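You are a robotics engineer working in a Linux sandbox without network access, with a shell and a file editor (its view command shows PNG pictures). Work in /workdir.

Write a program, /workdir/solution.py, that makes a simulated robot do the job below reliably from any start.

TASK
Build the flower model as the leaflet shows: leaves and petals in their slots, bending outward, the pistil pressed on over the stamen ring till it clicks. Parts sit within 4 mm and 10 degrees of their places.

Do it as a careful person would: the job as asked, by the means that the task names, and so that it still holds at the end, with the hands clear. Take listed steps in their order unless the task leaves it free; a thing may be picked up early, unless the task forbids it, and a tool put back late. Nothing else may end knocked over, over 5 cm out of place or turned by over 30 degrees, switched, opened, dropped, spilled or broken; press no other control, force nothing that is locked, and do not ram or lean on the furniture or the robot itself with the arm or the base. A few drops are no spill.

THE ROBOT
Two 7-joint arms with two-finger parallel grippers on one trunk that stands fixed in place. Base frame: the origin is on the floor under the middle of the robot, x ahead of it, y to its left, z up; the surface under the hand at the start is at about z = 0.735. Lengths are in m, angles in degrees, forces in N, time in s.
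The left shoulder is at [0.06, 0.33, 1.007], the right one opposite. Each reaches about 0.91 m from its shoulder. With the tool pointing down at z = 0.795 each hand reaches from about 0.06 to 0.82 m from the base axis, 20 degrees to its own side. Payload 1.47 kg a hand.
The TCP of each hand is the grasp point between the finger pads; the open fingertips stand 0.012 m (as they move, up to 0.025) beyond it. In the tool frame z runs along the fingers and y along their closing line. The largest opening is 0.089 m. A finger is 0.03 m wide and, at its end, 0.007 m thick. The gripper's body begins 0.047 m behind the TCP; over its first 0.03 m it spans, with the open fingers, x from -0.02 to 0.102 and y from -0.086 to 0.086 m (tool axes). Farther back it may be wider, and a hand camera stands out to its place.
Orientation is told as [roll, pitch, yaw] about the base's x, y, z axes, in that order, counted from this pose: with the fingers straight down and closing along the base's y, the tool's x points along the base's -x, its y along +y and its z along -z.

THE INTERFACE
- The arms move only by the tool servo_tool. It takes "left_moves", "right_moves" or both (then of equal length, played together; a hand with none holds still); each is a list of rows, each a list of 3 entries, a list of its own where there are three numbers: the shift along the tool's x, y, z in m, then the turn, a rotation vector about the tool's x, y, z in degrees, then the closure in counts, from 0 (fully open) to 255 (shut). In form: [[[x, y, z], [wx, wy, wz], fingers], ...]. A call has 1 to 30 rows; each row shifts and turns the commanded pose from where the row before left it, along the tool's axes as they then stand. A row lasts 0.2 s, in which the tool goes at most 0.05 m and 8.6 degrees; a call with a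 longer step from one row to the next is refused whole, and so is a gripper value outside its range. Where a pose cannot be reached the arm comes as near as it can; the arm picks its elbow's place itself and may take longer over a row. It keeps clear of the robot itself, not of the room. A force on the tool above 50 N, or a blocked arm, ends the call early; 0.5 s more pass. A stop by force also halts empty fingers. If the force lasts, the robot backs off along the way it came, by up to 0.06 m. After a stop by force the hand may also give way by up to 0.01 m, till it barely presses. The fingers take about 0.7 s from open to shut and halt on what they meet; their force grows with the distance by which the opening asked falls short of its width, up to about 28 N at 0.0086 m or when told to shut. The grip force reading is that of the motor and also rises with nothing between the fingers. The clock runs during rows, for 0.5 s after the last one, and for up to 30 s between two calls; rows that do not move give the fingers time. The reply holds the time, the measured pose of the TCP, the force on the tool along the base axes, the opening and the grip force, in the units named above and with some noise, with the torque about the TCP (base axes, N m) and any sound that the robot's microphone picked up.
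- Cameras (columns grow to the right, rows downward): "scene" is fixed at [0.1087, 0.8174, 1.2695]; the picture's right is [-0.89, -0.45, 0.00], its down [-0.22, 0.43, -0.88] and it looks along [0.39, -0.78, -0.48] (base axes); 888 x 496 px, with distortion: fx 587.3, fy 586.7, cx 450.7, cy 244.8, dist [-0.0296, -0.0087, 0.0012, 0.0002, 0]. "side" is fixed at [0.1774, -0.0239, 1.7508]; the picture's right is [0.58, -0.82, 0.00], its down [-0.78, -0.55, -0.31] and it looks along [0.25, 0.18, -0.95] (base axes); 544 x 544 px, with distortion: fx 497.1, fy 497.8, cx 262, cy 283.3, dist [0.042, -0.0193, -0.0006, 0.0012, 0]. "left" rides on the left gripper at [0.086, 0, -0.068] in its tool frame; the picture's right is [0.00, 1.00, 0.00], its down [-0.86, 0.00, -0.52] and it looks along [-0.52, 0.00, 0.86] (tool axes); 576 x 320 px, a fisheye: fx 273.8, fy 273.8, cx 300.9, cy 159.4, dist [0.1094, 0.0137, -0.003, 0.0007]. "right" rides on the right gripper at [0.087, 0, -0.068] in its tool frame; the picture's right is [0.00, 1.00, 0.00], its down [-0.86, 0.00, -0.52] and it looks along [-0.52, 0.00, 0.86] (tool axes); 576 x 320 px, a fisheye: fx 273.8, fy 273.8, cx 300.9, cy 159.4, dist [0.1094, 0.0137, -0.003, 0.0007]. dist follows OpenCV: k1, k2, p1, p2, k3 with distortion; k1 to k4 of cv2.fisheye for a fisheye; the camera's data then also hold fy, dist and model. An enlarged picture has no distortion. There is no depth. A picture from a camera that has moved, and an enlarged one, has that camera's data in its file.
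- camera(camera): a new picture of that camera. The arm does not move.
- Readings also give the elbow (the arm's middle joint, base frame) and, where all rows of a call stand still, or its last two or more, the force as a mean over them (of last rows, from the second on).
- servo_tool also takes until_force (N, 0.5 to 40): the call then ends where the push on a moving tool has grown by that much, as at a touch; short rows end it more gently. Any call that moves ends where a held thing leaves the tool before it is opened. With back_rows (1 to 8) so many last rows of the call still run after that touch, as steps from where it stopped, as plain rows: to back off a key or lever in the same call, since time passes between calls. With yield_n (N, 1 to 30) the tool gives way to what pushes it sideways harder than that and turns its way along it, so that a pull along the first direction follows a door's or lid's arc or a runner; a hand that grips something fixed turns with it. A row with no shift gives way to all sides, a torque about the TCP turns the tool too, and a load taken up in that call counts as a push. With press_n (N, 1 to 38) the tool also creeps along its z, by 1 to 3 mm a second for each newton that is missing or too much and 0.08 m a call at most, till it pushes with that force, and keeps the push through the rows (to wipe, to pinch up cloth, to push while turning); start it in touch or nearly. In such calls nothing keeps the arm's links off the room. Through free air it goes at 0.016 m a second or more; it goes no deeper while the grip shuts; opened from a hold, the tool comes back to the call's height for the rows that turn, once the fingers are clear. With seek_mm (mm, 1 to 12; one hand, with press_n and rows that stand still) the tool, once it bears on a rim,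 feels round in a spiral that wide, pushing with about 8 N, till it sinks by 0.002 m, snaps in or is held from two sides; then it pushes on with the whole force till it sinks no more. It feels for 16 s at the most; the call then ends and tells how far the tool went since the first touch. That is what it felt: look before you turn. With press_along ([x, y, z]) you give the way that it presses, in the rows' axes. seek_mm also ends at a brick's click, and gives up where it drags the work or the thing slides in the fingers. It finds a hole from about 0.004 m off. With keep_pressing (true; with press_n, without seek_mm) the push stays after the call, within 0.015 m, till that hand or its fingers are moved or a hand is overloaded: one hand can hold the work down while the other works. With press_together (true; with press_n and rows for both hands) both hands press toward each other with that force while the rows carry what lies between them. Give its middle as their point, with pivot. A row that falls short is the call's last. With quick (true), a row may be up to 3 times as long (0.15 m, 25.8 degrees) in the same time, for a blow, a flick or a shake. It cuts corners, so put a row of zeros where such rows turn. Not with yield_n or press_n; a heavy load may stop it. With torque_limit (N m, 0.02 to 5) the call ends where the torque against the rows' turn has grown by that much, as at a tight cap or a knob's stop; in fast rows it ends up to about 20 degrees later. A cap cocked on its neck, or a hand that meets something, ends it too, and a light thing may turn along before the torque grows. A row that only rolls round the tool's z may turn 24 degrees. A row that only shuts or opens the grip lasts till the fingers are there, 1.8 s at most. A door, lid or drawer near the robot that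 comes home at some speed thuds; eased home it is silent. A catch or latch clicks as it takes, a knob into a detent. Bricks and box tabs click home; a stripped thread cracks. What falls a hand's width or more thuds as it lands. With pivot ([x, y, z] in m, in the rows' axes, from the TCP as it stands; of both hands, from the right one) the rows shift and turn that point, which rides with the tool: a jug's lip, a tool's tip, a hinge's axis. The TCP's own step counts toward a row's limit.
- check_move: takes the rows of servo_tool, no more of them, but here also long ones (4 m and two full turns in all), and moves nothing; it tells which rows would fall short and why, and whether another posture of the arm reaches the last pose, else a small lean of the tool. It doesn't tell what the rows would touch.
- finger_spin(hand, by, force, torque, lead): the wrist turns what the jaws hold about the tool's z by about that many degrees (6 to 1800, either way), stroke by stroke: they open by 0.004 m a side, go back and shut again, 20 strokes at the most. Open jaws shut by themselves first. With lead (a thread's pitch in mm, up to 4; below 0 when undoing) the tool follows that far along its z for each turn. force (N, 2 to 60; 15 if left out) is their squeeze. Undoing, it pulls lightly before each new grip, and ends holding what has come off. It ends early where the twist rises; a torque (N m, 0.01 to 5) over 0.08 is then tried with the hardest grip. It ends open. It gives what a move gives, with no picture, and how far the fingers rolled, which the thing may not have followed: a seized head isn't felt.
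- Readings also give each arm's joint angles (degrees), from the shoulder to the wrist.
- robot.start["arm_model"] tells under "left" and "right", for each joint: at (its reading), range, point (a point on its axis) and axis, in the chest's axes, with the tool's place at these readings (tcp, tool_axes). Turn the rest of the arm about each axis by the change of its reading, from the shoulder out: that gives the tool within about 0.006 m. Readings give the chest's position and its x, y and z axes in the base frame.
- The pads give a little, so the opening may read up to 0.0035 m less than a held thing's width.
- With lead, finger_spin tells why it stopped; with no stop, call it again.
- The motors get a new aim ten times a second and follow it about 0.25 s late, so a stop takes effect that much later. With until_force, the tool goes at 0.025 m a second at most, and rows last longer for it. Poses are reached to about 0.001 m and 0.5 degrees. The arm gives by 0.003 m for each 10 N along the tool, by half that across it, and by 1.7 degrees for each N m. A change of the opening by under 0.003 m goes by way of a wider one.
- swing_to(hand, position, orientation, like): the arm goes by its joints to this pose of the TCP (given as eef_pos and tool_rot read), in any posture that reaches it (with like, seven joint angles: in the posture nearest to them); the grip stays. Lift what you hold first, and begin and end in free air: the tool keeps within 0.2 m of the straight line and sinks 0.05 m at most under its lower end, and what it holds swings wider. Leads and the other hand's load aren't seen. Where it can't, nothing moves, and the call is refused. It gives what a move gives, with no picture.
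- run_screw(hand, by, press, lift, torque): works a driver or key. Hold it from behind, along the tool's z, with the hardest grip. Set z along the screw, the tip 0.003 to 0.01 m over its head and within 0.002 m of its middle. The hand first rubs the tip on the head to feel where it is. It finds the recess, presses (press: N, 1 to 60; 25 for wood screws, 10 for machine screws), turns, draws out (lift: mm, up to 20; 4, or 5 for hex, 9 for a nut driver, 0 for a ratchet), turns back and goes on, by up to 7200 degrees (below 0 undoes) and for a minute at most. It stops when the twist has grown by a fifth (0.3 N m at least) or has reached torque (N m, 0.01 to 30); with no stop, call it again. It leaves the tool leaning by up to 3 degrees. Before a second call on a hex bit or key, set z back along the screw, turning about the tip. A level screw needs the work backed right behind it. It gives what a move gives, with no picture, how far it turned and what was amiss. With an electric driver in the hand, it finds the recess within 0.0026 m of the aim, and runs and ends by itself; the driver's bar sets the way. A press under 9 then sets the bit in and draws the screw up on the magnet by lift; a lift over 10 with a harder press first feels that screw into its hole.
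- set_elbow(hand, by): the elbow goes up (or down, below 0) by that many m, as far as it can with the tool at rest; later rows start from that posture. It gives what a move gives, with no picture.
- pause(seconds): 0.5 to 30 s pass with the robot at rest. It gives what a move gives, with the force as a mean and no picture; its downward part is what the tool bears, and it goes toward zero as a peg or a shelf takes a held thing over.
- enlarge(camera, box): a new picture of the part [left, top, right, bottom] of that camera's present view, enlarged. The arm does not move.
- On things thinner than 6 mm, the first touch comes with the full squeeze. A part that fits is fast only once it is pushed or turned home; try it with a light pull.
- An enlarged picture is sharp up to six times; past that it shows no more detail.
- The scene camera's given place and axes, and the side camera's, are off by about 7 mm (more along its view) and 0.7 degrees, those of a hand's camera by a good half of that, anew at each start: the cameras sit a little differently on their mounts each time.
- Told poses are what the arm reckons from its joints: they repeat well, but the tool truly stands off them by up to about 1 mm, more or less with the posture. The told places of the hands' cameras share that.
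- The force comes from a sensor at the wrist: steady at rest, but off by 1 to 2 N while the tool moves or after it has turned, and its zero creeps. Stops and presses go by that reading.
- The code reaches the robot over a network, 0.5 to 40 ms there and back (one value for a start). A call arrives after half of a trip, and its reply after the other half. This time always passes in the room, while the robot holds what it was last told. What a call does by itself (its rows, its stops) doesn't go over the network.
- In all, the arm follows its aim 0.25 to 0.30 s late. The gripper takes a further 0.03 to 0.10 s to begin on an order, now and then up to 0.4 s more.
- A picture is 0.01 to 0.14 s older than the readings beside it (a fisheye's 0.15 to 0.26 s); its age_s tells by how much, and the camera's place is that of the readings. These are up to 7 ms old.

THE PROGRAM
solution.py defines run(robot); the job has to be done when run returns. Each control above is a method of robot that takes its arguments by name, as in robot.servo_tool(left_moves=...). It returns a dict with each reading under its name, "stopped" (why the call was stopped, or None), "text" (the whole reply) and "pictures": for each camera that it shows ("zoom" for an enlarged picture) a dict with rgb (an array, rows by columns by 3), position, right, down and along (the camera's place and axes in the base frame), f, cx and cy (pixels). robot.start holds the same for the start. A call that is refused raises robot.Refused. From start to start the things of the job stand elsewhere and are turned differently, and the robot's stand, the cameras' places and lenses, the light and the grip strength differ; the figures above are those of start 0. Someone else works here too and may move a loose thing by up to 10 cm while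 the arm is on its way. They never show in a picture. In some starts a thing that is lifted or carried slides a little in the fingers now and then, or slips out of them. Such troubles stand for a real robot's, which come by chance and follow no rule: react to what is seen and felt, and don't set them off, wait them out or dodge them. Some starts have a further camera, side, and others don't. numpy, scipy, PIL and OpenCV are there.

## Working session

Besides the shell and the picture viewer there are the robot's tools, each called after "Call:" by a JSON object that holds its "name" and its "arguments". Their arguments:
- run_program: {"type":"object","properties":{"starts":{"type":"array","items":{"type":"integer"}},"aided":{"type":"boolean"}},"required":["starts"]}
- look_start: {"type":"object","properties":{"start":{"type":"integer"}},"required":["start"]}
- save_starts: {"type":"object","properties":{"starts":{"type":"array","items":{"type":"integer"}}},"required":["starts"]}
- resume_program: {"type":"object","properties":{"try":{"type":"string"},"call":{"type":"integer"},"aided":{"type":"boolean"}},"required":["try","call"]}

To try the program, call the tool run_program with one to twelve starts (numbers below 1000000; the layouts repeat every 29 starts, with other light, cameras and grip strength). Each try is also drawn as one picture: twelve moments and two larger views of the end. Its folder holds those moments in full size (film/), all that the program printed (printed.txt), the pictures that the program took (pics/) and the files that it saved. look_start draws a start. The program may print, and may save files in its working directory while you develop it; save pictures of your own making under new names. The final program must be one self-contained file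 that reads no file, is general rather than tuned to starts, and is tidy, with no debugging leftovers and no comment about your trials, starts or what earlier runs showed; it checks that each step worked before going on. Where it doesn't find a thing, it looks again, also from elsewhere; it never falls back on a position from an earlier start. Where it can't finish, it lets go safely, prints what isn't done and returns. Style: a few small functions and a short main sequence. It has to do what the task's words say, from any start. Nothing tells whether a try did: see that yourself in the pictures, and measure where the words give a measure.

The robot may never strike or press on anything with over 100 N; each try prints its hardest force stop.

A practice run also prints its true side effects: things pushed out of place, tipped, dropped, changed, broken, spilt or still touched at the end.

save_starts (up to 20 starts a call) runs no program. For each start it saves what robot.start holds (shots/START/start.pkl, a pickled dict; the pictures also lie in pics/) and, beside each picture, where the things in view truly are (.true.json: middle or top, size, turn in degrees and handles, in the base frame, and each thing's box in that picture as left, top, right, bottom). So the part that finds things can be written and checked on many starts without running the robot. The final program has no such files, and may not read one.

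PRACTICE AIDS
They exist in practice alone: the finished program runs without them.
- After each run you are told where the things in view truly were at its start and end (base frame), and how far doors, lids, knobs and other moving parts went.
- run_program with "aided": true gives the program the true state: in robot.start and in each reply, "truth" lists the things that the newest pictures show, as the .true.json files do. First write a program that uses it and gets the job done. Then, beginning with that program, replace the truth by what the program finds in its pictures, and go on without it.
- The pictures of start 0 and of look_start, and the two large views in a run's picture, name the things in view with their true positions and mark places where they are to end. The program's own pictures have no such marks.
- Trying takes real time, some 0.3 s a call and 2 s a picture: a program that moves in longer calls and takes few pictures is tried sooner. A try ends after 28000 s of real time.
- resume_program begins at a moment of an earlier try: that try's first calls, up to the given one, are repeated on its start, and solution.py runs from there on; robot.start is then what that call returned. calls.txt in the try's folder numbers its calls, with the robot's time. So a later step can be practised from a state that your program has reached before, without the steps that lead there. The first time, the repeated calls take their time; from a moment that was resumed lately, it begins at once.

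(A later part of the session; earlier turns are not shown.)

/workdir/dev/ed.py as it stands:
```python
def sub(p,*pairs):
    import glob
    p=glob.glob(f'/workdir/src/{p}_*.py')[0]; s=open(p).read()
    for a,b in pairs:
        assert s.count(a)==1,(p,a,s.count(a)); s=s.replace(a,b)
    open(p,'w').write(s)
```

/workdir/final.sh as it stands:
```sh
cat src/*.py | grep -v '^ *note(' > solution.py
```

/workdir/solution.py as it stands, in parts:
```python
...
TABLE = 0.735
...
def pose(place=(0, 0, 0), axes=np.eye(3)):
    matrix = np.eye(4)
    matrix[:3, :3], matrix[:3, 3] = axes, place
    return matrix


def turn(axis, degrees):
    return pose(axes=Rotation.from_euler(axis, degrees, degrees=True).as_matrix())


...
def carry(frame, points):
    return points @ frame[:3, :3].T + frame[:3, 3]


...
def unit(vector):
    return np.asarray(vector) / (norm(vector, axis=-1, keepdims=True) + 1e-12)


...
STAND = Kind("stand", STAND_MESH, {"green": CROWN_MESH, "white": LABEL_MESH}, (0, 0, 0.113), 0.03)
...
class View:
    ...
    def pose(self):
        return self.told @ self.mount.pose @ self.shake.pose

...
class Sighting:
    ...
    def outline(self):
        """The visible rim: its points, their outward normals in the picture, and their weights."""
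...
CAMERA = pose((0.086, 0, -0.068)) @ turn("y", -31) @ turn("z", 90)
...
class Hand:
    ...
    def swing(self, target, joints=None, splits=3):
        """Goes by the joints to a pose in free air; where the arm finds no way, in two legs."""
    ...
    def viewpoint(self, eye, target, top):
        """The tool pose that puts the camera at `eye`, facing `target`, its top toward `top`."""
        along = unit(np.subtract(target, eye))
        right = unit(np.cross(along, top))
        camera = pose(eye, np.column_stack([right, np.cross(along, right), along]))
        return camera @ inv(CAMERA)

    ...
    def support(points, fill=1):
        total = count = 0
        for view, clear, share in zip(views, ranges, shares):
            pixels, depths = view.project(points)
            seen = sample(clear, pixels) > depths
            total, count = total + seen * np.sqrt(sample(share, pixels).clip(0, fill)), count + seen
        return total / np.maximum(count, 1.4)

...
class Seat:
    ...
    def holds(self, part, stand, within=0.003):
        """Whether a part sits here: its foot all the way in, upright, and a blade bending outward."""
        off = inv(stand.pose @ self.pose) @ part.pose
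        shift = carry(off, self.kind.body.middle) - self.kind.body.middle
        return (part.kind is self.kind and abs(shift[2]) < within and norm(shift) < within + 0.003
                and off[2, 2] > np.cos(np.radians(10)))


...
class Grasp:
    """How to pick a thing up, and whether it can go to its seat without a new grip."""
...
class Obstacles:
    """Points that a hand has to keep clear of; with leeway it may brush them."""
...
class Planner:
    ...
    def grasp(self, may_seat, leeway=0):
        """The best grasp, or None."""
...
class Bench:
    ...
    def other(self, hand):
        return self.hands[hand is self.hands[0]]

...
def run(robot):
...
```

```bash
cd /workdir; grep -B5 "SETBACK" runs/019_start362/notes.txt | cut -c1-170 | grep -v survey; grep -h "] study" runs/019_*/notes.txt | awk '{print $(NF-1), $4}' | sort -n | head -8 | tr '\n' ';'; echo; grep -h -B2 "fingers missed the leaf" runs/019_*/notes.txt | cut -c1-150; cd dev; cat > e1.py <<'E'
from ed import sub
sub(1,('''The hand cameras find each part by fitting its outline. A planner picks a grip that suits both
the part as it lies and its seat; where there is none, the part is first laid down handier.
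''','''Each round looks the table over, checks what sits on the stand, and moves one thing. The hand
cameras find a thing by fitting its outline. A planner picks a grip that suits both the part as
it lies and its seat; where there is none, the part is first laid down handier.
'''))
sub(3,('''    def viewpoint(self, eye, target, top):
        """The tool pose that puts the camera at `eye`, facing `target`, its top toward `top`."""
        along = unit(np.subtract(target, eye))
        right = unit(np.cross(along, top))
        camera = pose(eye, np.column_stack([right, np.cross(along, right), along]))
        return camera @ inv(CAMERA)

''',''),('''class Hand:
''','''def viewpoint(eye, target, top):
    """The tool pose that puts a hand's camera at `eye`, facing `target`, its top toward `top`."""
    along = unit(np.subtract(target, eye))
    right = unit(np.cross(along, top))
    camera = pose(eye, np.column_stack([right, np.cross(along, right), along]))
    return camera @ inv(CAMERA)


class Hand:
'''),('''        camera = self.pose @ CAMERA
        square = carry(inv(camera), target) + radius''','''        centre = carry(inv(self.pose @ CAMERA), target)
        square = centre + radius'''))
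sub(4,('''    score = support(points, kind.fill) * (x < 0.95) * (1 - 2.5 * (x - 0.45) ** 2 - y ** 2) * (1 - 2 * (z - TABLE))
''','''    near_and_low = (x < 0.95) * (1 - 2.5 * (x - 0.45) ** 2 - y ** 2) * (1 - 2 * (z - TABLE))
    score = support(points, kind.fill) * near_and_low
'''),('''any(other.kind is STAND and norm((other.middle - thing.middle)[:2]) < 0.11 for other in known)''','''any(norm((other.middle - thing.middle)[:2]) < 0.11 for other in known if other.kind is STAND)'''))
sub(5,('watcher.viewpoint(','viewpoint('),
('''                    yield costs[i], Grasp(hand, part, pinch, pinch.holds[i], spin, skew, direct[i] < detour[i])
''','''                    grasp = Grasp(hand, part, pinch, pinch.holds[i], spin, skew, direct[i] < detour[i])
                    yield costs[i], grasp
'''),('''    leans = [turn("zyz", angles) for angles in product(''','''    leans = [turn("zyz", angles)
             for angles in product('''),
('''    load = np.r_[carry(inv(grasp.hold), grasp.part.kind.body.points), hand_corners''','''    load = np.r_[carry(inv(grasp.hold), grasp.part.kind.body.points),
                 hand_corners'''),
('''@ turn("z", roll * share) for share in''','''@ turn("z", roll * share)
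                 for share in'''),
('''np.eye(4))) for hold, cost in zip(pinch.holds, costs)]''','''np.eye(4)))
                    for hold, cost in zip(pinch.holds, costs)]'''))
sub(6,('hand.swing(hand.viewpoint(','hand.swing(viewpoint('),('aside = hand.viewpoint(','aside = viewpoint('),
('''        return Obstacles(np.concatenate([self.clutter] + [t.points for t in self.things if t not in but]), leeway)
''','''        others = [thing.points for thing in self.things if thing not in but]
        return Obstacles(np.concatenate([self.clutter, *others]), leeway)
'''))
sub(7,('''def run(robot):
''','''def run(robot):
    """Looks and acts by turns, till the flower is seen whole or too many setbacks come in a row."""
'''))
E
python e1.py; cd ..; sh final.sh; python -c "import solution" && grep -n "viewpoint\|#" solution.py | cut -c1-130; cp solution.py final_v1.py; rm -rf src_v7; cp -r src src_v7
```

```text
[248 467.9] take left stamen ring [0.491, 0.18, 0.758] w=0.044 way=(-5, 0, 0, 10) tilt=4 open=0.058 skew=None direct=True
[254 487.9] fits [(-147, 0)]
[254 487.9] fits [(69, 98)]
[254 487.9] study stamen ring [485.9, 104.7, 759.3] 0.979 f16
[254 487.9]    shift [-4.5, -74.9, 1.5] 89.8
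[254 487.9] SETBACK the stamen ring does not lie as it seemed to
0.714 petal;0.88 petal;0.902 petal;0.917 leaf;0.928 leaf;0.929 petal;0.931 leaf;0.933 leaf;
[113 195.3]    shift [0.5, -1.3, 1.2] 0.594
[116 202.8]    width 0.009 [1.4, 0.2, 2.4]
[116 202.8] SETBACK the fingers missed the leaf
--
[139 258.2]    shift [0.7, 1.4, -0.5] 1.5
[142 265.9]    width 0.009 [0.0, -1.0, 2.9]
[142 265.9] SETBACK the fingers missed the leaf
29:# ---------------------------------------------------------------- poses
77:# ---------------------------------------------------------------- shapes
242:# ---------------------------------------------------------------- pictures
244:# Hue, its spread (degrees) and least strength of each colour, counted from the table's colour.
247:# Pale colours: their tint, and how far it may be off.
417:# How far a camera may stand off its told pose in one posture of its arm.
452:# ---------------------------------------------------------------- arms
466:def viewpoint(eye, target, top):
667:# ---------------------------------------------------------------- finding things
832:# ---------------------------------------------------------------- seats and grips
869:# Pinched flat from one side, a cupped blade twists by this angle.
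908:# A blade that lies on its back is taken by its tab and toppled over its tip.
1013:# ---------------------------------------------------------------- planning
1197:        frame = viewpoint(eye, (marks[0] + gate[:3, 3]) / 2, (0, 0, -1))
1253:# ---------------------------------------------------------------- keeping track
1322:            hand.swing(viewpoint(eye, target, (1, 0, 0)))
1333:        aside = viewpoint((0.4, 0.5 * hand.side, 1.13), self.stand.middle, (0, 0, -1))
1434:# ---------------------------------------------------------------- handling
```

Call:
{"name": "run_program", "arguments": {"starts": [366,367,368,369,370,371,372,373,374,375,376,377]}}

```text
start 366: the program ran to its end; ended at 1136 s after 612 calls; force stops 0; side effects: none; picture: runs/021_start366/film.png
truly, at the start (base frame, m): flower stand middle [0.517, -0.104, 0.802], turned -25.0 degrees; green leaf middle [0.699, -0.152, 0.74], turned -103.0 degrees; green leaf middle [0.568, 0.083, 0.744], turned -47.0 degrees; stamen ring middle [0.486, 0.041, 0.756], turned -136.0 degrees; pink petal middle [0.491, -0.223, 0.738], turned 31.0 degrees; pink petal middle [0.396, -0.414, 0.737], turned -69.0 degrees; pink petal middle [0.616, -0.254, 0.745], turned -114.0 degrees; pink petal middle [0.537, -0.388, 0.741], turned 107.0 degrees; pink petal middle [0.784, -0.236, 0.737], turned -20.0 degrees; pistil middle [0.696, 0.059, 0.745], turned -161.0 degrees; petal board middle [0.595, -0.3, 0.745], turned -90.0 degrees; folded blue t-shirt middle [0.575, -0.617, 0.766], turned -89.0 degrees; folded green t-shirt middle [0.578, -0.613, 0.745], turned -91.0 degrees; leaf board middle [0.591, 0.182, 0.747], turned -88.0 degrees
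truly, at the end (base frame, m): flower stand middle [0.452, -0.068, 0.802], turned 0.0 degrees; green leaf middle [0.38, -0.068, 0.793], turned -180.0 degrees; green leaf middle [0.523, -0.068, 0.793], turned 0.0 degrees; stamen ring middle [0.452, -0.068, 0.874], turned -45.0 degrees; pink petal middle [0.501, -0.052, 0.88], turned 18.0 degrees; pink petal middle [0.42, -0.109, 0.88], turned -126.0 degrees; pink petal middle [0.452, -0.016, 0.88], turned 90.0 degrees; pink petal middle [0.403, -0.052, 0.88], turned 162.0 degrees; pink petal middle [0.48, -0.111, 0.88], turned -54.0 degrees; pistil middle [0.452, -0.068, 0.892], turned -28.0 degrees; petal board middle [0.595, -0.3, 0.745], turned -90.0 degrees; folded blue t-shirt middle [0.575, -0.617, 0.766], turned -89.0 degrees; folded green t-shirt middle [0.578, -0.613, 0.745], turned -91.0 degrees
The flower is built.

start 367: the program ran to its end; ended at 1274 s after 671 calls; force stops 0; side effects: none; picture: runs/021_start367/film.png
truly, at the start (base frame, m): flower stand middle [0.578, -0.141, 0.802], turned -72.0 degrees; green leaf middle [0.469, 0.111, 0.74], turned -53.0 degrees; green leaf middle [0.709, 0.226, 0.74], turned -111.0 degrees; stamen ring middle [0.611, 0.072, 0.764], turned 119.0 degrees; pink petal middle [0.708, -0.347, 0.741], turned -17.0 degrees; pink petal middle [0.426, -0.319, 0.737], turned -169.0 degrees; pink petal middle [0.366, -0.108, 0.737], turned -173.0 degrees; pink petal middle [0.449, -0.427, 0.737], turned 102.0 degrees; pink petal middle [0.714, -0.149, 0.737], turned 73.0 degrees; pistil middle [0.46, 0.157, 0.768], turned 60.0 degrees; leaf board middle [0.611, 0.14, 0.747], turned -83.0 degrees; petal board middle [0.604, -0.339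, 0.745], turned -95.0 degrees
truly, at the end (base frame, m): flower stand middle [0.517, -0.027, 0.802], turned 0.0 degrees; green leaf middle [0.445, -0.027, 0.793], turned 180.0 degrees; green leaf middle [0.588, -0.027, 0.793], turned 0.0 degrees; stamen ring middle [0.516, -0.027, 0.874], turned -45.0 degrees; pink petal middle [0.566, -0.011, 0.88], turned 18.0 degrees; pink petal middle [0.468, -0.011, 0.88], turned 162.0 degrees; pink petal middle [0.516, 0.025, 0.88], turned 90.0 degrees; pink petal middle [0.486, -0.069, 0.88], turned -126.0 degrees; pink petal middle [0.545, -0.07, 0.88], turned -54.0 degrees; pistil middle [0.517, -0.027, 0.892], turned 127.0 degrees; petal board middle [0.604, -0.339, 0.745], turned -95.0 degrees
Setback: stopped in row 13 (left hand): the held thing left the tool
Setback: stopped in row 19 (left hand): the held thing left the tool
The flower is built.

start 368: the program ran to its end; ended at 1157 s after 640 calls; force stops 0; side effects: none; picture: runs/021_start368/film.png
truly, at the start (base frame, m): flower stand middle [0.625, 0.029, 0.802], turned -92.0 degrees; green leaf middle [0.618, 0.18, 0.74], turned 9.0 degrees; green leaf middle [0.773, -0.016, 0.74], turned -107.0 degrees; stamen ring middle [0.516, 0.149, 0.756], turned -30.0 degrees; pink petal middle [0.559, -0.35, 0.737], turned -79.0 degrees; pink petal middle [0.508, 0.042, 0.737], turned 65.0 degrees; pink petal middle [0.494, -0.259, 0.737], turned -139.0 degrees; pink petal middle [0.539, -0.124, 0.739], turned -79.0 degrees; pink petal middle [0.751, 0.092, 0.737], turned -5.0 degrees; pistil middle [0.733, 0.226, 0.776], turned 70.0 degrees; petal board middle [0.643, -0.188, 0.745], turned -86.0 degrees; leaf board middle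 [0.674, 0.298, 0.747], turned -92.0 degrees
truly, at the end (base frame, m): flower stand middle [0.453, -0.006, 0.802], turned -180.0 degrees; green leaf middle [0.381, -0.007, 0.793], turned -180.0 degrees; green leaf middle [0.524, -0.006, 0.793], turned 0.0 degrees; stamen ring middle [0.453, -0.006, 0.874], turned -45.0 degrees; pink petal middle [0.424, 0.036, 0.88], turned 126.0 degrees; pink petal middle [0.502, -0.021, 0.88], turned -18.0 degrees; pink petal middle [0.483, 0.035, 0.88], turned 54.0 degrees; pink petal middle [0.404, -0.023, 0.88], turned -162.0 degrees; pink petal middle [0.454, -0.058, 0.88], turned -90.0 degrees; pistil middle [0.453, -0.006, 0.892], turned 32.0 degrees; folded blue t-shirt middle [0.626, -0.517, 0.766], turned -89.0 degrees; folded green t-shirt middle [0.629, -0.513, 0.745], turned -91.0 degrees
Setback: stopped in row 10 (right hand): the held thing left the tool
The flower is built.

start 369: the program ran to its end; ended at 1115 s after 615 calls; force stops 0; side effects: none; picture: runs/021_start369/film.png
truly, at the start (base frame, m): flower stand middle [0.611, -0.002, 0.802], turned -84.0 degrees; green leaf middle [0.651, 0.193, 0.748], turned -45.0 degrees; green leaf middle [0.624, 0.339, 0.74], turned -101.0 degrees; stamen ring middle [0.515, 0.136, 0.756], turned 95.0 degrees; pink petal middle [0.429, 0.067, 0.737], turned -117.0 degrees; pink petal middle [0.404, -0.286, 0.737], turned 43.0 degrees; pink petal middle [0.428, -0.164, 0.737], turned 170.0 degrees; pink petal middle [0.469, -0.028, 0.737], turned 80.0 degrees; pink petal middle [0.686, -0.311, 0.745], turned -127.0 degrees; pistil middle [0.769, 0.099, 0.768], turned 145.0 degrees; leaf board middle [0.577, 0.235, 0.747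], turned -94.0 degrees
truly, at the end (base frame, m): flower stand middle [0.514, -0.027, 0.802], turned 0.0 degrees; green leaf middle [0.585, -0.027, 0.793], turned 0.0 degrees; green leaf middle [0.442, -0.028, 0.793], turned -180.0 degrees; stamen ring middle [0.513, -0.027, 0.874], turned 135.0 degrees; pink petal middle [0.562, -0.011, 0.88], turned 18.0 degrees; pink petal middle [0.482, -0.068, 0.88], turned -126.0 degrees; pink petal middle [0.542, -0.07, 0.88], turned -54.0 degrees; pink petal middle [0.513, 0.024, 0.88], turned 90.0 degrees; pink petal middle [0.465, -0.011, 0.88], turned 162.0 degrees; pistil middle [0.514, -0.027, 0.892], turned 151.0 degrees; folded blue t-shirt middle [0.575, -0.567, 0.766], turned -89.0 degrees; folded green t-shirt middle [0.578, -0.563, 0.745], turned -91.0 degrees; petal board middle [0.601, -0.257, 0.745], turned -91.0 degrees; leaf board middle [0.589, 0.233, 0.747], turned -93.0 degrees
The flower is built.

start 370: the program ran to its end; ended at 1228 s after 657 calls; force stops 0; side effects: none; picture: runs/021_start370/film.png
truly, at the start (base frame, m): flower stand middle [0.744, -0.109, 0.802], turned -17.0 degrees; green leaf middle [0.653, 0.23, 0.741], turned 65.0 degrees; green leaf middle [0.718, 0.053, 0.737], turned -81.0 degrees; stamen ring middle [0.524, 0.3, 0.754], turned 21.0 degrees; pink petal middle [0.553, -0.299, 0.742], turned -125.0 degrees; pink petal middle [0.629, -0.438, 0.737], turned -49.0 degrees; pink petal middle [0.495, 0.038, 0.737], turned 97.0 degrees; pink petal middle [0.629, -0.141, 0.737], turned 120.0 degrees; pink petal middle [0.57, -0.184, 0.737], turned -9.0 degrees; pistil middle [0.581, 0.049, 0.745], turned -16.0 degrees; petal board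 middle [0.645, -0.3, 0.745], turned -90.0 degrees
truly, at the end (base frame, m): flower stand middle [0.452, -0.048, 0.802], turned -1.0 degrees; green leaf middle [0.523, -0.049, 0.793], turned -1.0 degrees; green leaf middle [0.38, -0.046, 0.793], turned 179.0 degrees; stamen ring middle [0.452, -0.048, 0.874], turned -91.0 degrees; pink petal middle [0.419, -0.088, 0.88], turned -127.0 degrees; pink petal middle [0.501, -0.033, 0.88], turned 17.0 degrees; pink petal middle [0.403, -0.03, 0.88], turned 161.0 degrees; pink petal middle [0.451, 0.004, 0.88], turned 89.0 degrees; pink petal middle [0.479, -0.091, 0.88], turned -55.0 degrees; pistil middle [0.452, -0.048, 0.892], turned 12.0 degrees; petal board middle [0.645, -0.298, 0.745], turned -90.0 degrees
The flower is built.

start 371: the program ran to its end; ended at 1096 s after 608 calls; force stops 0; side effects: none; picture: runs/021_start371/film.png
truly, at the start (base frame, m): flower stand middle [0.457, -0.061, 0.802], turned 116.0 degrees; green leaf middle [0.689, 0.061, 0.744], turned -41.0 degrees; green leaf middle [0.734, 0.136, 0.743], turned -40.0 degrees; stamen ring middle [0.632, -0.1, 0.756], turned -65.0 degrees; pink petal middle [0.413, -0.252, 0.737], turned -134.0 degrees; pink petal middle [0.555, -0.175, 0.737], turned 97.0 degrees; pink petal middle [0.651, -0.314, 0.745], turned 139.0 degrees; pink petal middle [0.485, -0.41, 0.737], turned 153.0 degrees; pink petal middle [0.658, -0.475, 0.741], turned -140.0 degrees; pistil middle [0.631, 0.124, 0.776], turned -55.0 degrees; petal board middle [0.676, -0.366, 0.745], turned -88.0 degrees; folded blue t-shirt middle [0.625, -0.667, 0.766], turned -89.0 degrees
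truly, at the end (base frame, m): flower stand middle [0.471, -0.006, 0.802], turned -180.0 degrees; green leaf middle [0.543, -0.005, 0.793], turned 0.0 degrees; green leaf middle [0.4, -0.006, 0.793], turned -180.0 degrees; stamen ring middle [0.471, -0.006, 0.874], turned -45.0 degrees; pink petal middle [0.441, 0.036, 0.88], turned 126.0 degrees; pink petal middle [0.472, -0.057, 0.88], turned -90.0 degrees; pink petal middle [0.502, 0.036, 0.88], turned 54.0 degrees; pink petal middle [0.521, -0.021, 0.88], turned -18.0 degrees; pink petal middle [0.423, -0.022, 0.88], turned -162.0 degrees; pistil middle [0.471, -0.006, 0.892], turned -30.0 degrees
Setback: stopped in row 13 (left hand): the held thing left the tool
The flower is built.

start 372: the program ran to its end; ended at 1723 s after 927 calls; force stops 0; side effects: none; picture: runs/021_start372/film.png
truly, at the start (base frame, m): flower stand middle [0.695, 0.055, 0.802], turned 173.0 degrees; green leaf middle [0.653, -0.093, 0.74], turned 156.0 degrees; green leaf middle [0.629, 0.302, 0.749], turned -117.0 degrees; stamen ring middle [0.461, 0.123, 0.756], turned 170.0 degrees; pink petal middle [0.814, -0.241, 0.737], turned -94.0 degrees; pink petal middle [0.421, -0.237, 0.737], turned -14.0 degrees; pink petal middle [0.573, -0.389, 0.737], turned -98.0 degrees; pink petal middle [0.687, -0.278, 0.741], turned 19.0 degrees; pink petal middle [0.687, -0.184, 0.743], turned -127.0 degrees; pistil middle [0.718, 0.258, 0.768], turned -62.0 degrees; petal board middle [0.595, -0.25, 0.745], turned -90.0 degrees; leaf board middle [0.595, 0.23, 0.747], turned -90.0 degrees
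truly, at the end (base frame, m): flower stand middle [0.46, -0.029, 0.802], turned 168.0 degrees; green leaf middle [0.53, -0.044, 0.793], turned -12.0 degrees; green leaf middle [0.39, -0.013, 0.793], turned 168.0 degrees; stamen ring middle [0.459, -0.029, 0.874], turned 80.0 degrees; pink petal middle [0.439, 0.018, 0.88], turned 114.0 degrees; pink petal middle [0.504, -0.055, 0.88], turned -30.0 degrees; pink petal middle [0.449, -0.079, 0.88], turned -102.0 degrees; pink petal middle [0.409, -0.036, 0.88], turned -174.0 degrees; pink petal middle [0.498, 0.006, 0.88], turned 42.0 degrees; pistil middle [0.46, -0.029, 0.892], turned -71.0 degrees; folded blue t-shirt middle [0.576, -0.567, 0.766], turned -89.0 degrees; folded green t-shirt middle [0.579, -0.563, 0.745], turned -91.0 degrees; petal board middle [0.595, -0.25, 0.745], turned -90.0 degrees
Setback: the leaf does not lie as it seemed to
Setback: the petal slipped out
Setback: the petal does not go in
Setback: the petal does not go in
Setback: stopped in row 20 (right hand): the held thing left the tool
Setback: stopped in row 12 (right hand): the held thing left the tool
The flower is built.

start 373: the program ran to its end; ended at 1051 s after 578 calls; force stops 0; side effects: none; picture: runs/021_start373/film.png
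truly, at the start (base frame, m): flower stand middle [0.49, -0.058, 0.802], turned 177.0 degrees; green leaf middle [0.54, 0.269, 0.742], turned -164.0 degrees; green leaf middle [0.523, 0.156, 0.741], turned 100.0 degrees; stamen ring middle [0.721, 0.031, 0.756], turned -108.0 degrees; pink petal middle [0.822, -0.283, 0.737], turned 138.0 degrees; pink petal middle [0.482, -0.192, 0.738], turned -81.0 degrees; pink petal middle [0.487, -0.287, 0.741], turned -19.0 degrees; pink petal middle [0.633, -0.447, 0.737], turned -163.0 degrees; pink petal middle [0.629, -0.092, 0.737], turned -55.0 degrees; pistil middle [0.724, 0.138, 0.768], turned 18.0 degrees; petal board middle [0.595, -0.3, 0.745], turned -90.0 degrees; folded blue t-shirt middle [0.576, -0.617, 0.766], turned -89.0 degrees; folded green t-shirt middle [0.579, -0.613, 0.745], turned -91.0 degrees; leaf board middle [0.576, 0.191, 0.747], turned -104.0 degrees
truly, at the end (base frame, m): flower stand middle [0.489, -0.058, 0.802], turned 178.0 degrees; green leaf middle [0.418, -0.055, 0.793], turned 178.0 degrees; green leaf middle [0.561, -0.061, 0.793], turned -2.0 degrees; stamen ring middle [0.489, -0.058, 0.874], turned -47.0 degrees; pink petal middle [0.522, -0.018, 0.88], turned 52.0 degrees; pink petal middle [0.538, -0.076, 0.88], turned -20.0 degrees; pink petal middle [0.44, -0.072, 0.88], turned -165.0 degrees; pink petal middle [0.461, -0.015, 0.88], turned 124.0 degrees; pink petal middle [0.487, -0.109, 0.88], turned -92.0 degrees; pistil middle [0.489, -0.058, 0.892], turned -122.0 degrees; petal board middle [0.595, -0.3, 0.745], turned -90.0 degrees; folded blue t-shirt middle [0.576, -0.617, 0.766], turned -89.0 degrees; folded green t-shirt middle [0.579, -0.613, 0.745],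 turned -91.0 degrees
The flower is built.

start 374: the program ran to its end; ended at 1167 s after 651 calls; force stops 0; side effects: none; picture: runs/021_start374/film.png
truly, at the start (base frame, m): flower stand middle [0.581, -0.022, 0.802], turned -90.0 degrees; green leaf middle [0.604, 0.206, 0.748], turned 147.0 degrees; green leaf middle [0.69, 0.026, 0.74], turned 94.0 degrees; stamen ring middle [0.745, 0.203, 0.754], turned -89.0 degrees; pink petal middle [0.433, -0.255, 0.737], turned -66.0 degrees; pink petal middle [0.55, -0.158, 0.741], turned -77.0 degrees; pink petal middle [0.446, -0.023, 0.737], turned -119.0 degrees; pink petal middle [0.555, -0.393, 0.737], turned -176.0 degrees; pink petal middle [0.705, -0.17, 0.737], turned -56.0 degrees; pistil middle [0.749, 0.127, 0.768], turned -114.0 degrees; petal board middle [0.595, -0.25, 0.745], turned -90.0 degrees; leaf board middle [0.597, 0.215, 0.747], turned -93.0 degrees
truly, at the end (base frame, m): flower stand middle [0.472, 0.017, 0.802], turned 0.0 degrees; green leaf middle [0.4, 0.017, 0.793], turned 180.0 degrees; green leaf middle [0.543, 0.016, 0.793], turned 0.0 degrees; stamen ring middle [0.471, 0.016, 0.874], turned -46.0 degrees; pink petal middle [0.439, -0.024, 0.88], turned -126.0 degrees; pink petal middle [0.502, -0.025, 0.88], turned -54.0 degrees; pink petal middle [0.47, 0.068, 0.88], turned 90.0 degrees; pink petal middle [0.423, 0.033, 0.88], turned 162.0 degrees; pink petal middle [0.521, 0.033, 0.88], turned 18.0 degrees; pistil middle [0.472, 0.017, 0.892], turned -48.0 degrees; folded blue t-shirt middle [0.576, -0.567, 0.766], turned -89.0 degrees; folded green t-shirt middle [0.579, -0.563, 0.745], turned -91.0 degrees; petal board middle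 [0.6, -0.249, 0.745], turned -91.0 degrees; leaf board middle [0.598, 0.218, 0.747], turned -93.0 degrees
The flower is built.

start 375: the program ran to its end; ended at 1072 s after 610 calls; force stops 0; side effects: none; picture: runs/021_start375/film.png
truly, at the start (base frame, m): flower stand middle [0.583, -0.004, 0.802], turned 143.0 degrees; green leaf middle [0.774, 0.061, 0.74], turned -103.0 degrees; green leaf middle [0.66, 0.225, 0.748], turned -135.0 degrees; stamen ring middle [0.857, 0.095, 0.756], turned -85.0 degrees; pink petal middle [0.685, -0.337, 0.748], turned 21.0 degrees; pink petal middle [0.589, -0.325, 0.742], turned 12.0 degrees; pink petal middle [0.588, -0.196, 0.741], turned -88.0 degrees; pink petal middle [0.821, -0.368, 0.737], turned -113.0 degrees; pink petal middle [0.721, -0.112, 0.737], turned 83.0 degrees; pistil middle [0.527, -0.126, 0.768], turned -75.0 degrees; petal board middle [0.695, -0.3, 0.745], turned -90.0 degrees
truly, at the end (base frame, m): flower stand middle [0.474, 0.015, 0.802], turned 180.0 degrees; green leaf middle [0.545, 0.015, 0.793], turned 0.0 degrees; green leaf middle [0.402, 0.016, 0.793], turned 180.0 degrees; stamen ring middle [0.473, 0.016, 0.874], turned -47.0 degrees; pink petal middle [0.503, 0.058, 0.88], turned 53.0 degrees; pink petal middle [0.443, 0.057, 0.88], turned 125.0 degrees; pink petal middle [0.523, -0.001, 0.88], turned -18.0 degrees; pink petal middle [0.424, 0.0, 0.88], turned -162.0 degrees; pink petal middle [0.472, -0.036, 0.88], turned -90.0 degrees; pistil middle [0.474, 0.015, 0.892], turned -53.0 degrees
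Setback: the fingers missed the petal
The flower is built.

start 376: the program ran to its end; ended at 1355 s after 739 calls; force stops 0; side effects: none; picture: runs/021_start376/film.png
truly, at the start (base frame, m): flower stand middle [0.595, -0.06, 0.802], turned -90.0 degrees; green leaf middle [0.599, 0.178, 0.748], turned 123.0 degrees; green leaf middle [0.735, 0.044, 0.74], turned -73.0 degrees; stamen ring middle [0.439, 0.077, 0.756], turned -96.0 degrees; pink petal middle [0.541, -0.156, 0.737], turned 123.0 degrees; pink petal middle [0.524, -0.374, 0.741], turned -130.0 degrees; pink petal middle [0.652, 0.068, 0.737], turned 15.0 degrees; pink petal middle [0.418, -0.16, 0.737], turned -154.0 degrees; pink petal middle [0.665, -0.426, 0.741], turned -111.0 degrees; pistil middle [0.447, 0.142, 0.745], turned 73.0 degrees; petal board middle [0.595, -0.3, 0.745], turned -90.0 degrees; leaf board middle [0.595, 0.18, 0.747], turned -90.0 degrees
truly, at the end (base frame, m): flower stand middle [0.534, -0.006, 0.802], turned -2.0 degrees; green leaf middle [0.462, -0.003, 0.793], turned 178.0 degrees; green leaf middle [0.605, -0.009, 0.793], turned -2.0 degrees; stamen ring middle [0.534, -0.007, 0.874], turned 177.0 degrees; pink petal middle [0.501, -0.046, 0.88], turned -128.0 degrees; pink petal middle [0.535, 0.045, 0.88], turned 88.0 degrees; pink petal middle [0.563, -0.049, 0.88], turned -56.0 degrees; pink petal middle [0.583, 0.009, 0.88], turned 16.0 degrees; pink petal middle [0.485, 0.012, 0.88], turned 160.0 degrees; pistil middle [0.534, -0.006, 0.892], turned 42.0 degrees; petal board middle [0.595, -0.3, 0.745], turned -90.0 degrees; folded blue t-shirt middle [0.576, -0.617, 0.766], turned -89.0 degrees; folded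 green t-shirt middle [0.579, -0.613, 0.745], turned -91.0 degrees
Setback: stopped in row 12 (right hand): the held thing left the tool
Setback: stopped in row 10 (left hand): the held thing left the tool
Setback: stopped in row 11 (left hand): the held thing left the tool
The flower is built.

start 377: the program ran to its end; ended at 1014 s after 542 calls; force stops 0; side effects: none; picture: runs/021_start377/film.png
truly, at the start (base frame, m): flower stand middle [0.572, 0.096, 0.802], turned -83.0 degrees; green leaf middle [0.456, 0.226, 0.74], turned 153.0 degrees; green leaf middle [0.445, 0.41, 0.74], turned 172.0 degrees; stamen ring middle [0.698, 0.34, 0.764], turned 150.0 degrees; pink petal middle [0.436, -0.225, 0.737], turned -120.0 degrees; pink petal middle [0.674, -0.015, 0.737], turned 87.0 degrees; pink petal middle [0.402, 0.097, 0.737], turned -19.0 degrees; pink petal middle [0.571, -0.24, 0.745], turned 163.0 degrees; pink petal middle [0.744, 0.022, 0.737], turned 136.0 degrees; pistil middle [0.662, 0.198, 0.768], turned 10.0 degrees; petal board middle [0.596, -0.161, 0.745], turned -90.0 degrees
truly, at the end (base frame, m): flower stand middle [0.512, 0.013, 0.802], turned -2.0 degrees; green leaf middle [0.44, 0.016, 0.793], turned 178.0 degrees; green leaf middle [0.584, 0.01, 0.793], turned -2.0 degrees; stamen ring middle [0.512, 0.013, 0.874], turned 88.0 degrees; pink petal middle [0.513, 0.065, 0.88], turned 88.0 degrees; pink petal middle [0.541, -0.03, 0.88], turned -56.0 degrees; pink petal middle [0.479, -0.027, 0.88], turned -128.0 degrees; pink petal middle [0.464, 0.031, 0.88], turned 160.0 degrees; pink petal middle [0.561, 0.028, 0.88], turned 16.0 degrees; pistil middle [0.512, 0.013, 0.892], turned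 168.0 degrees; folded blue t-shirt middle [0.576, -0.467, 0.766], turned -89.0 degrees; folded green t-shirt middle [0.578, -0.463, 0.745], turned -91.0 degrees; leaf board middle [0.666, 0.308, 0.747], turned -91.0 degrees
The flower is built.
```

```bash
cd /workdir && cmp solution.py final_v1.py && echo same && wc -l solution.py && python -m py_compile solution.py && echo compiled && grep -n "open(\|truth\|imwrite\|pickle\|np.load\|np.save" solution.py; grep -n "^def \|^class " solution.py | wc -l; ls
```

```text
same
1676 solution.py
compiled
86
__pycache__
build.sh
dev
final.sh
final_v1.py
pics
runs
shots
solution.py
src
src_v2
src_v3
src_v4
src_v5
src_v6
src_v7
start0
tools_list.py
tools_list2.py
```

```bash
cd /workdir && sed -n 1,60p solution.py && echo ... && tail -120 solution.py
```

```text
"""Builds the flower model: two leaves, the stamen ring, the pistil, then five petals.

Each round looks the table over, checks what sits on the stand, and moves one thing. The hand
cameras find a thing by fitting its outline. A planner picks a grip that suits both the part as
it lies and its seat; where there is none, the part is first laid down handier.
Poses are 4 x 4 matrices in the base frame. Shapes are in mm, all other lengths in m.
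"""
from contextlib import suppress
from dataclasses import dataclass, replace
from itertools import cycle, product
from operator import itemgetter

import cv2
import numpy as np
from numpy.linalg import inv, norm
from scipy import ndimage
from scipy.spatial import KDTree
from scipy.spatial.distance import cdist
from scipy.spatial.transform import Rotation

TABLE = 0.735
MM = 0.001


class Setback(Exception):
    """A step did not work out: look at the table again and plan anew."""


# ---------------------------------------------------------------- poses

def pose(place=(0, 0, 0), axes=np.eye(3)):
    matrix = np.eye(4)
    matrix[:3, :3], matrix[:3, 3] = axes, place
    return matrix


def turn(axis, degrees):
    return pose(axes=Rotation.from_euler(axis, degrees, degrees=True).as_matrix())


def raised(frame, height):
    return pose((0, 0, height)) @ frame


def nudge(vector):
    return pose(vector[:3], Rotation.from_rotvec(vector[3:]).as_matrix())


def carry(frame, points):
    return points @ frame[:3, :3].T + frame[:3, 3]


def apart(a, b):
    """Distance and angle (degrees) between two poses."""
    cosine = (np.trace(a[:3, :3].T @ b[:3, :3]) - 1) / 2
    return norm(a[:3, 3] - b[:3, 3]), np.degrees(np.arccos(np.clip(cosine, -1, 1)))


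def alike(a, b, distance, degrees):
    return np.less(apart(a, b), (distance, degrees)).all()
...

def insert(bench, hand, part, seat):
    """Lowers a held part into its seat till it is felt and seen to sit there."""
    steer(hand, part, raised(seating_pose(bench, hand, part, seat), CLEAR_OF_FLOWER), 0.03)
    for offset in FEELING_ABOUT:
        steer(hand, part, raised(seating_pose(bench, hand, part, seat), seat.depth + 0.012), 0.03, 6)
        if not bench.inspect(part):
            raise Setback("the stand is not where it was")
        aside = (bench.stand.pose @ seat.pose)[:3, :2] @ offset * MM
        tool = pose(aside) @ seating_pose(bench, hand, part, seat)
        steer(hand, part, raised(tool, seat.depth + 0.003), 0.003, 5)
        push_home(bench, hand, part, tool)
        bench.inspect(part)
        home = bench.clicked if part.kind is PISTIL else alike(hand.pose, tool, 0.0035, 5)
        if home and seat.holds(part, bench.stand, 0.0055):
            return
        steer(hand, part, raised(hand.pose, 0.012), 0.003, 8)
    raise Setback(f"the {part.kind.name} does not go in")


def release(bench, hand, part):
    """Opens the fingers as far as the neighbours let them, and draws back."""
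    obstacles = bench.obstacles([part])
    openings = np.minimum(hand.opening + np.array([0.028, 0.02, 0.014, 0.008, 0.004]), WIDEST)
    leave(hand, next((o for o in openings if obstacles.gap(hand.pose, o) > 0.0015), openings[-1]))


def handle(bench, planner, seats):
    """Takes a part to one of the seats; if its grip does not allow that, lays it down handier."""
    grasp = planner.grasp(may_seat=bool(seats)) or planner.grasp(may_seat=False, leeway=0.004)
    if grasp is None:
        return push_clear(bench, planner.parts[len(bench.tried) % len(planner.parts)])
    take(bench, grasp)
    hand, taken = grasp.hand, grasp.hand.pose
    try:
        hand.travel(raised(taken, 0.05), 0.008)
        if grasp.direct:
            seat = bring_over(bench, grasp, seats)
            insert(bench, hand, grasp.part, seat)
            grasp.part.pose = seat.goal_for(grasp.part, bench.stand)
            release(bench, hand, grasp.part)
            bench.tried.clear()
    finally:
        if hand.holding:
            if grasp.direct:
                rise(hand)
            lay_down(bench, grasp, planner.place(grasp, taken))


def add_part(bench):
    """Works on a part of the leaflet's next step."""
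    seats = [seat for seat in bench.empty_seats() if seat.step == bench.empty_seats()[0].step]
    parts = [part for part in bench.loose() if part.kind is seats[0].kind]
    if not parts:
        raise Setback(f"no {seats[0].kind.name} is in sight")
    goals = [goal for seat in seats for goal in seat.goals(bench.stand.pose)]
    handle(bench, Planner(bench, parts, goals, [bench.stand.pose[:3, 3]]), seats)


def carry_stand(bench, site, lane):
    """Carries the stand by its peg, just above whatever lies along the lane."""
    grasp = plan_carry(bench, site)
    points = bench.obstacles([bench.stand, *bench.seated().values()]).points
    height = points[cdist(points[:, :2], lane[:, :2]).min(1) < 0.07, 2].max(initial=TABLE) - TABLE + 0.01
    take(bench, grasp)
    hand, hold = grasp.hand, inv(bench.stand.pose) @ grasp.hand.pose
    hand.move(raised(hand.pose, min(height, 0.04)), 0.003)
    hand.move(raised(site @ hold, min(height, 0.04)), 0.012, until_force=6)
    hand.slide(site @ hold, 0.002, until_force=8)
    bench.shift_stand(site)
    leave(hand, 0.03)


def fetch_stand(bench):
    """Lays aside a part that is in the stand's way, or else brings the stand to a handy site."""
    site, lane, blocking = plan_site(bench)
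    bench.tried.append(site)
    if blocking:
        goals = [goal for seat in SEATS if seat.kind is blocking[0].kind for goal in seat.goals(site)]
        handle(bench, Planner(bench, blocking[:1], goals[:3], lane), [])
    else:
        carry_stand(bench, site, lane)
    bench.tried.clear()


def withdraw(hand):
    """After a setback: sets down what the hand still holds, and takes the hand up into free air."""
    with suppress(Setback):
        if hand.holding:
            hand.slide(raised(hand.pose, TABLE + 0.03 - hand.pose[2, 3]), 0.02, until_force=3)
            hand.grip(hand.opening + 0.015)
        if hand.pose[2, 3] < CRUISE - 0.06:
            hand.slide(standoff(hand.pose), 0.008, until_force=10)
        if hand.pose[2, 3] < CRUISE - 0.03:
            hand.slide(hand.gate(hand.pose), 0.03)


def run(robot):
    """Looks and acts by turns, till the flower is seen whole or too many setbacks come in a row."""
    bench = Bench(robot)
    setbacks = 0
    for _ in range(MOST_ROUNDS):
        try:
            bench.survey(vantage=max(setbacks - 1, 0))
            if not bench.empty_seats():
                print("The flower is built.")
                return
            if handy(bench.stand) or count(bench.seated(), RING):
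                add_part(bench)
            else:
                fetch_stand(bench)
            setbacks = 0
        except Setback as setback:
            print(f"Setback: {setback}")
            for hand in bench.hands:
                withdraw(hand)
            setbacks += 1
            if setbacks == MOST_SETBACKS:
                break
    print("Not done:", ", ".join(f"{seat.kind.name} of step {seat.step}" for seat in bench.empty_seats()))
```

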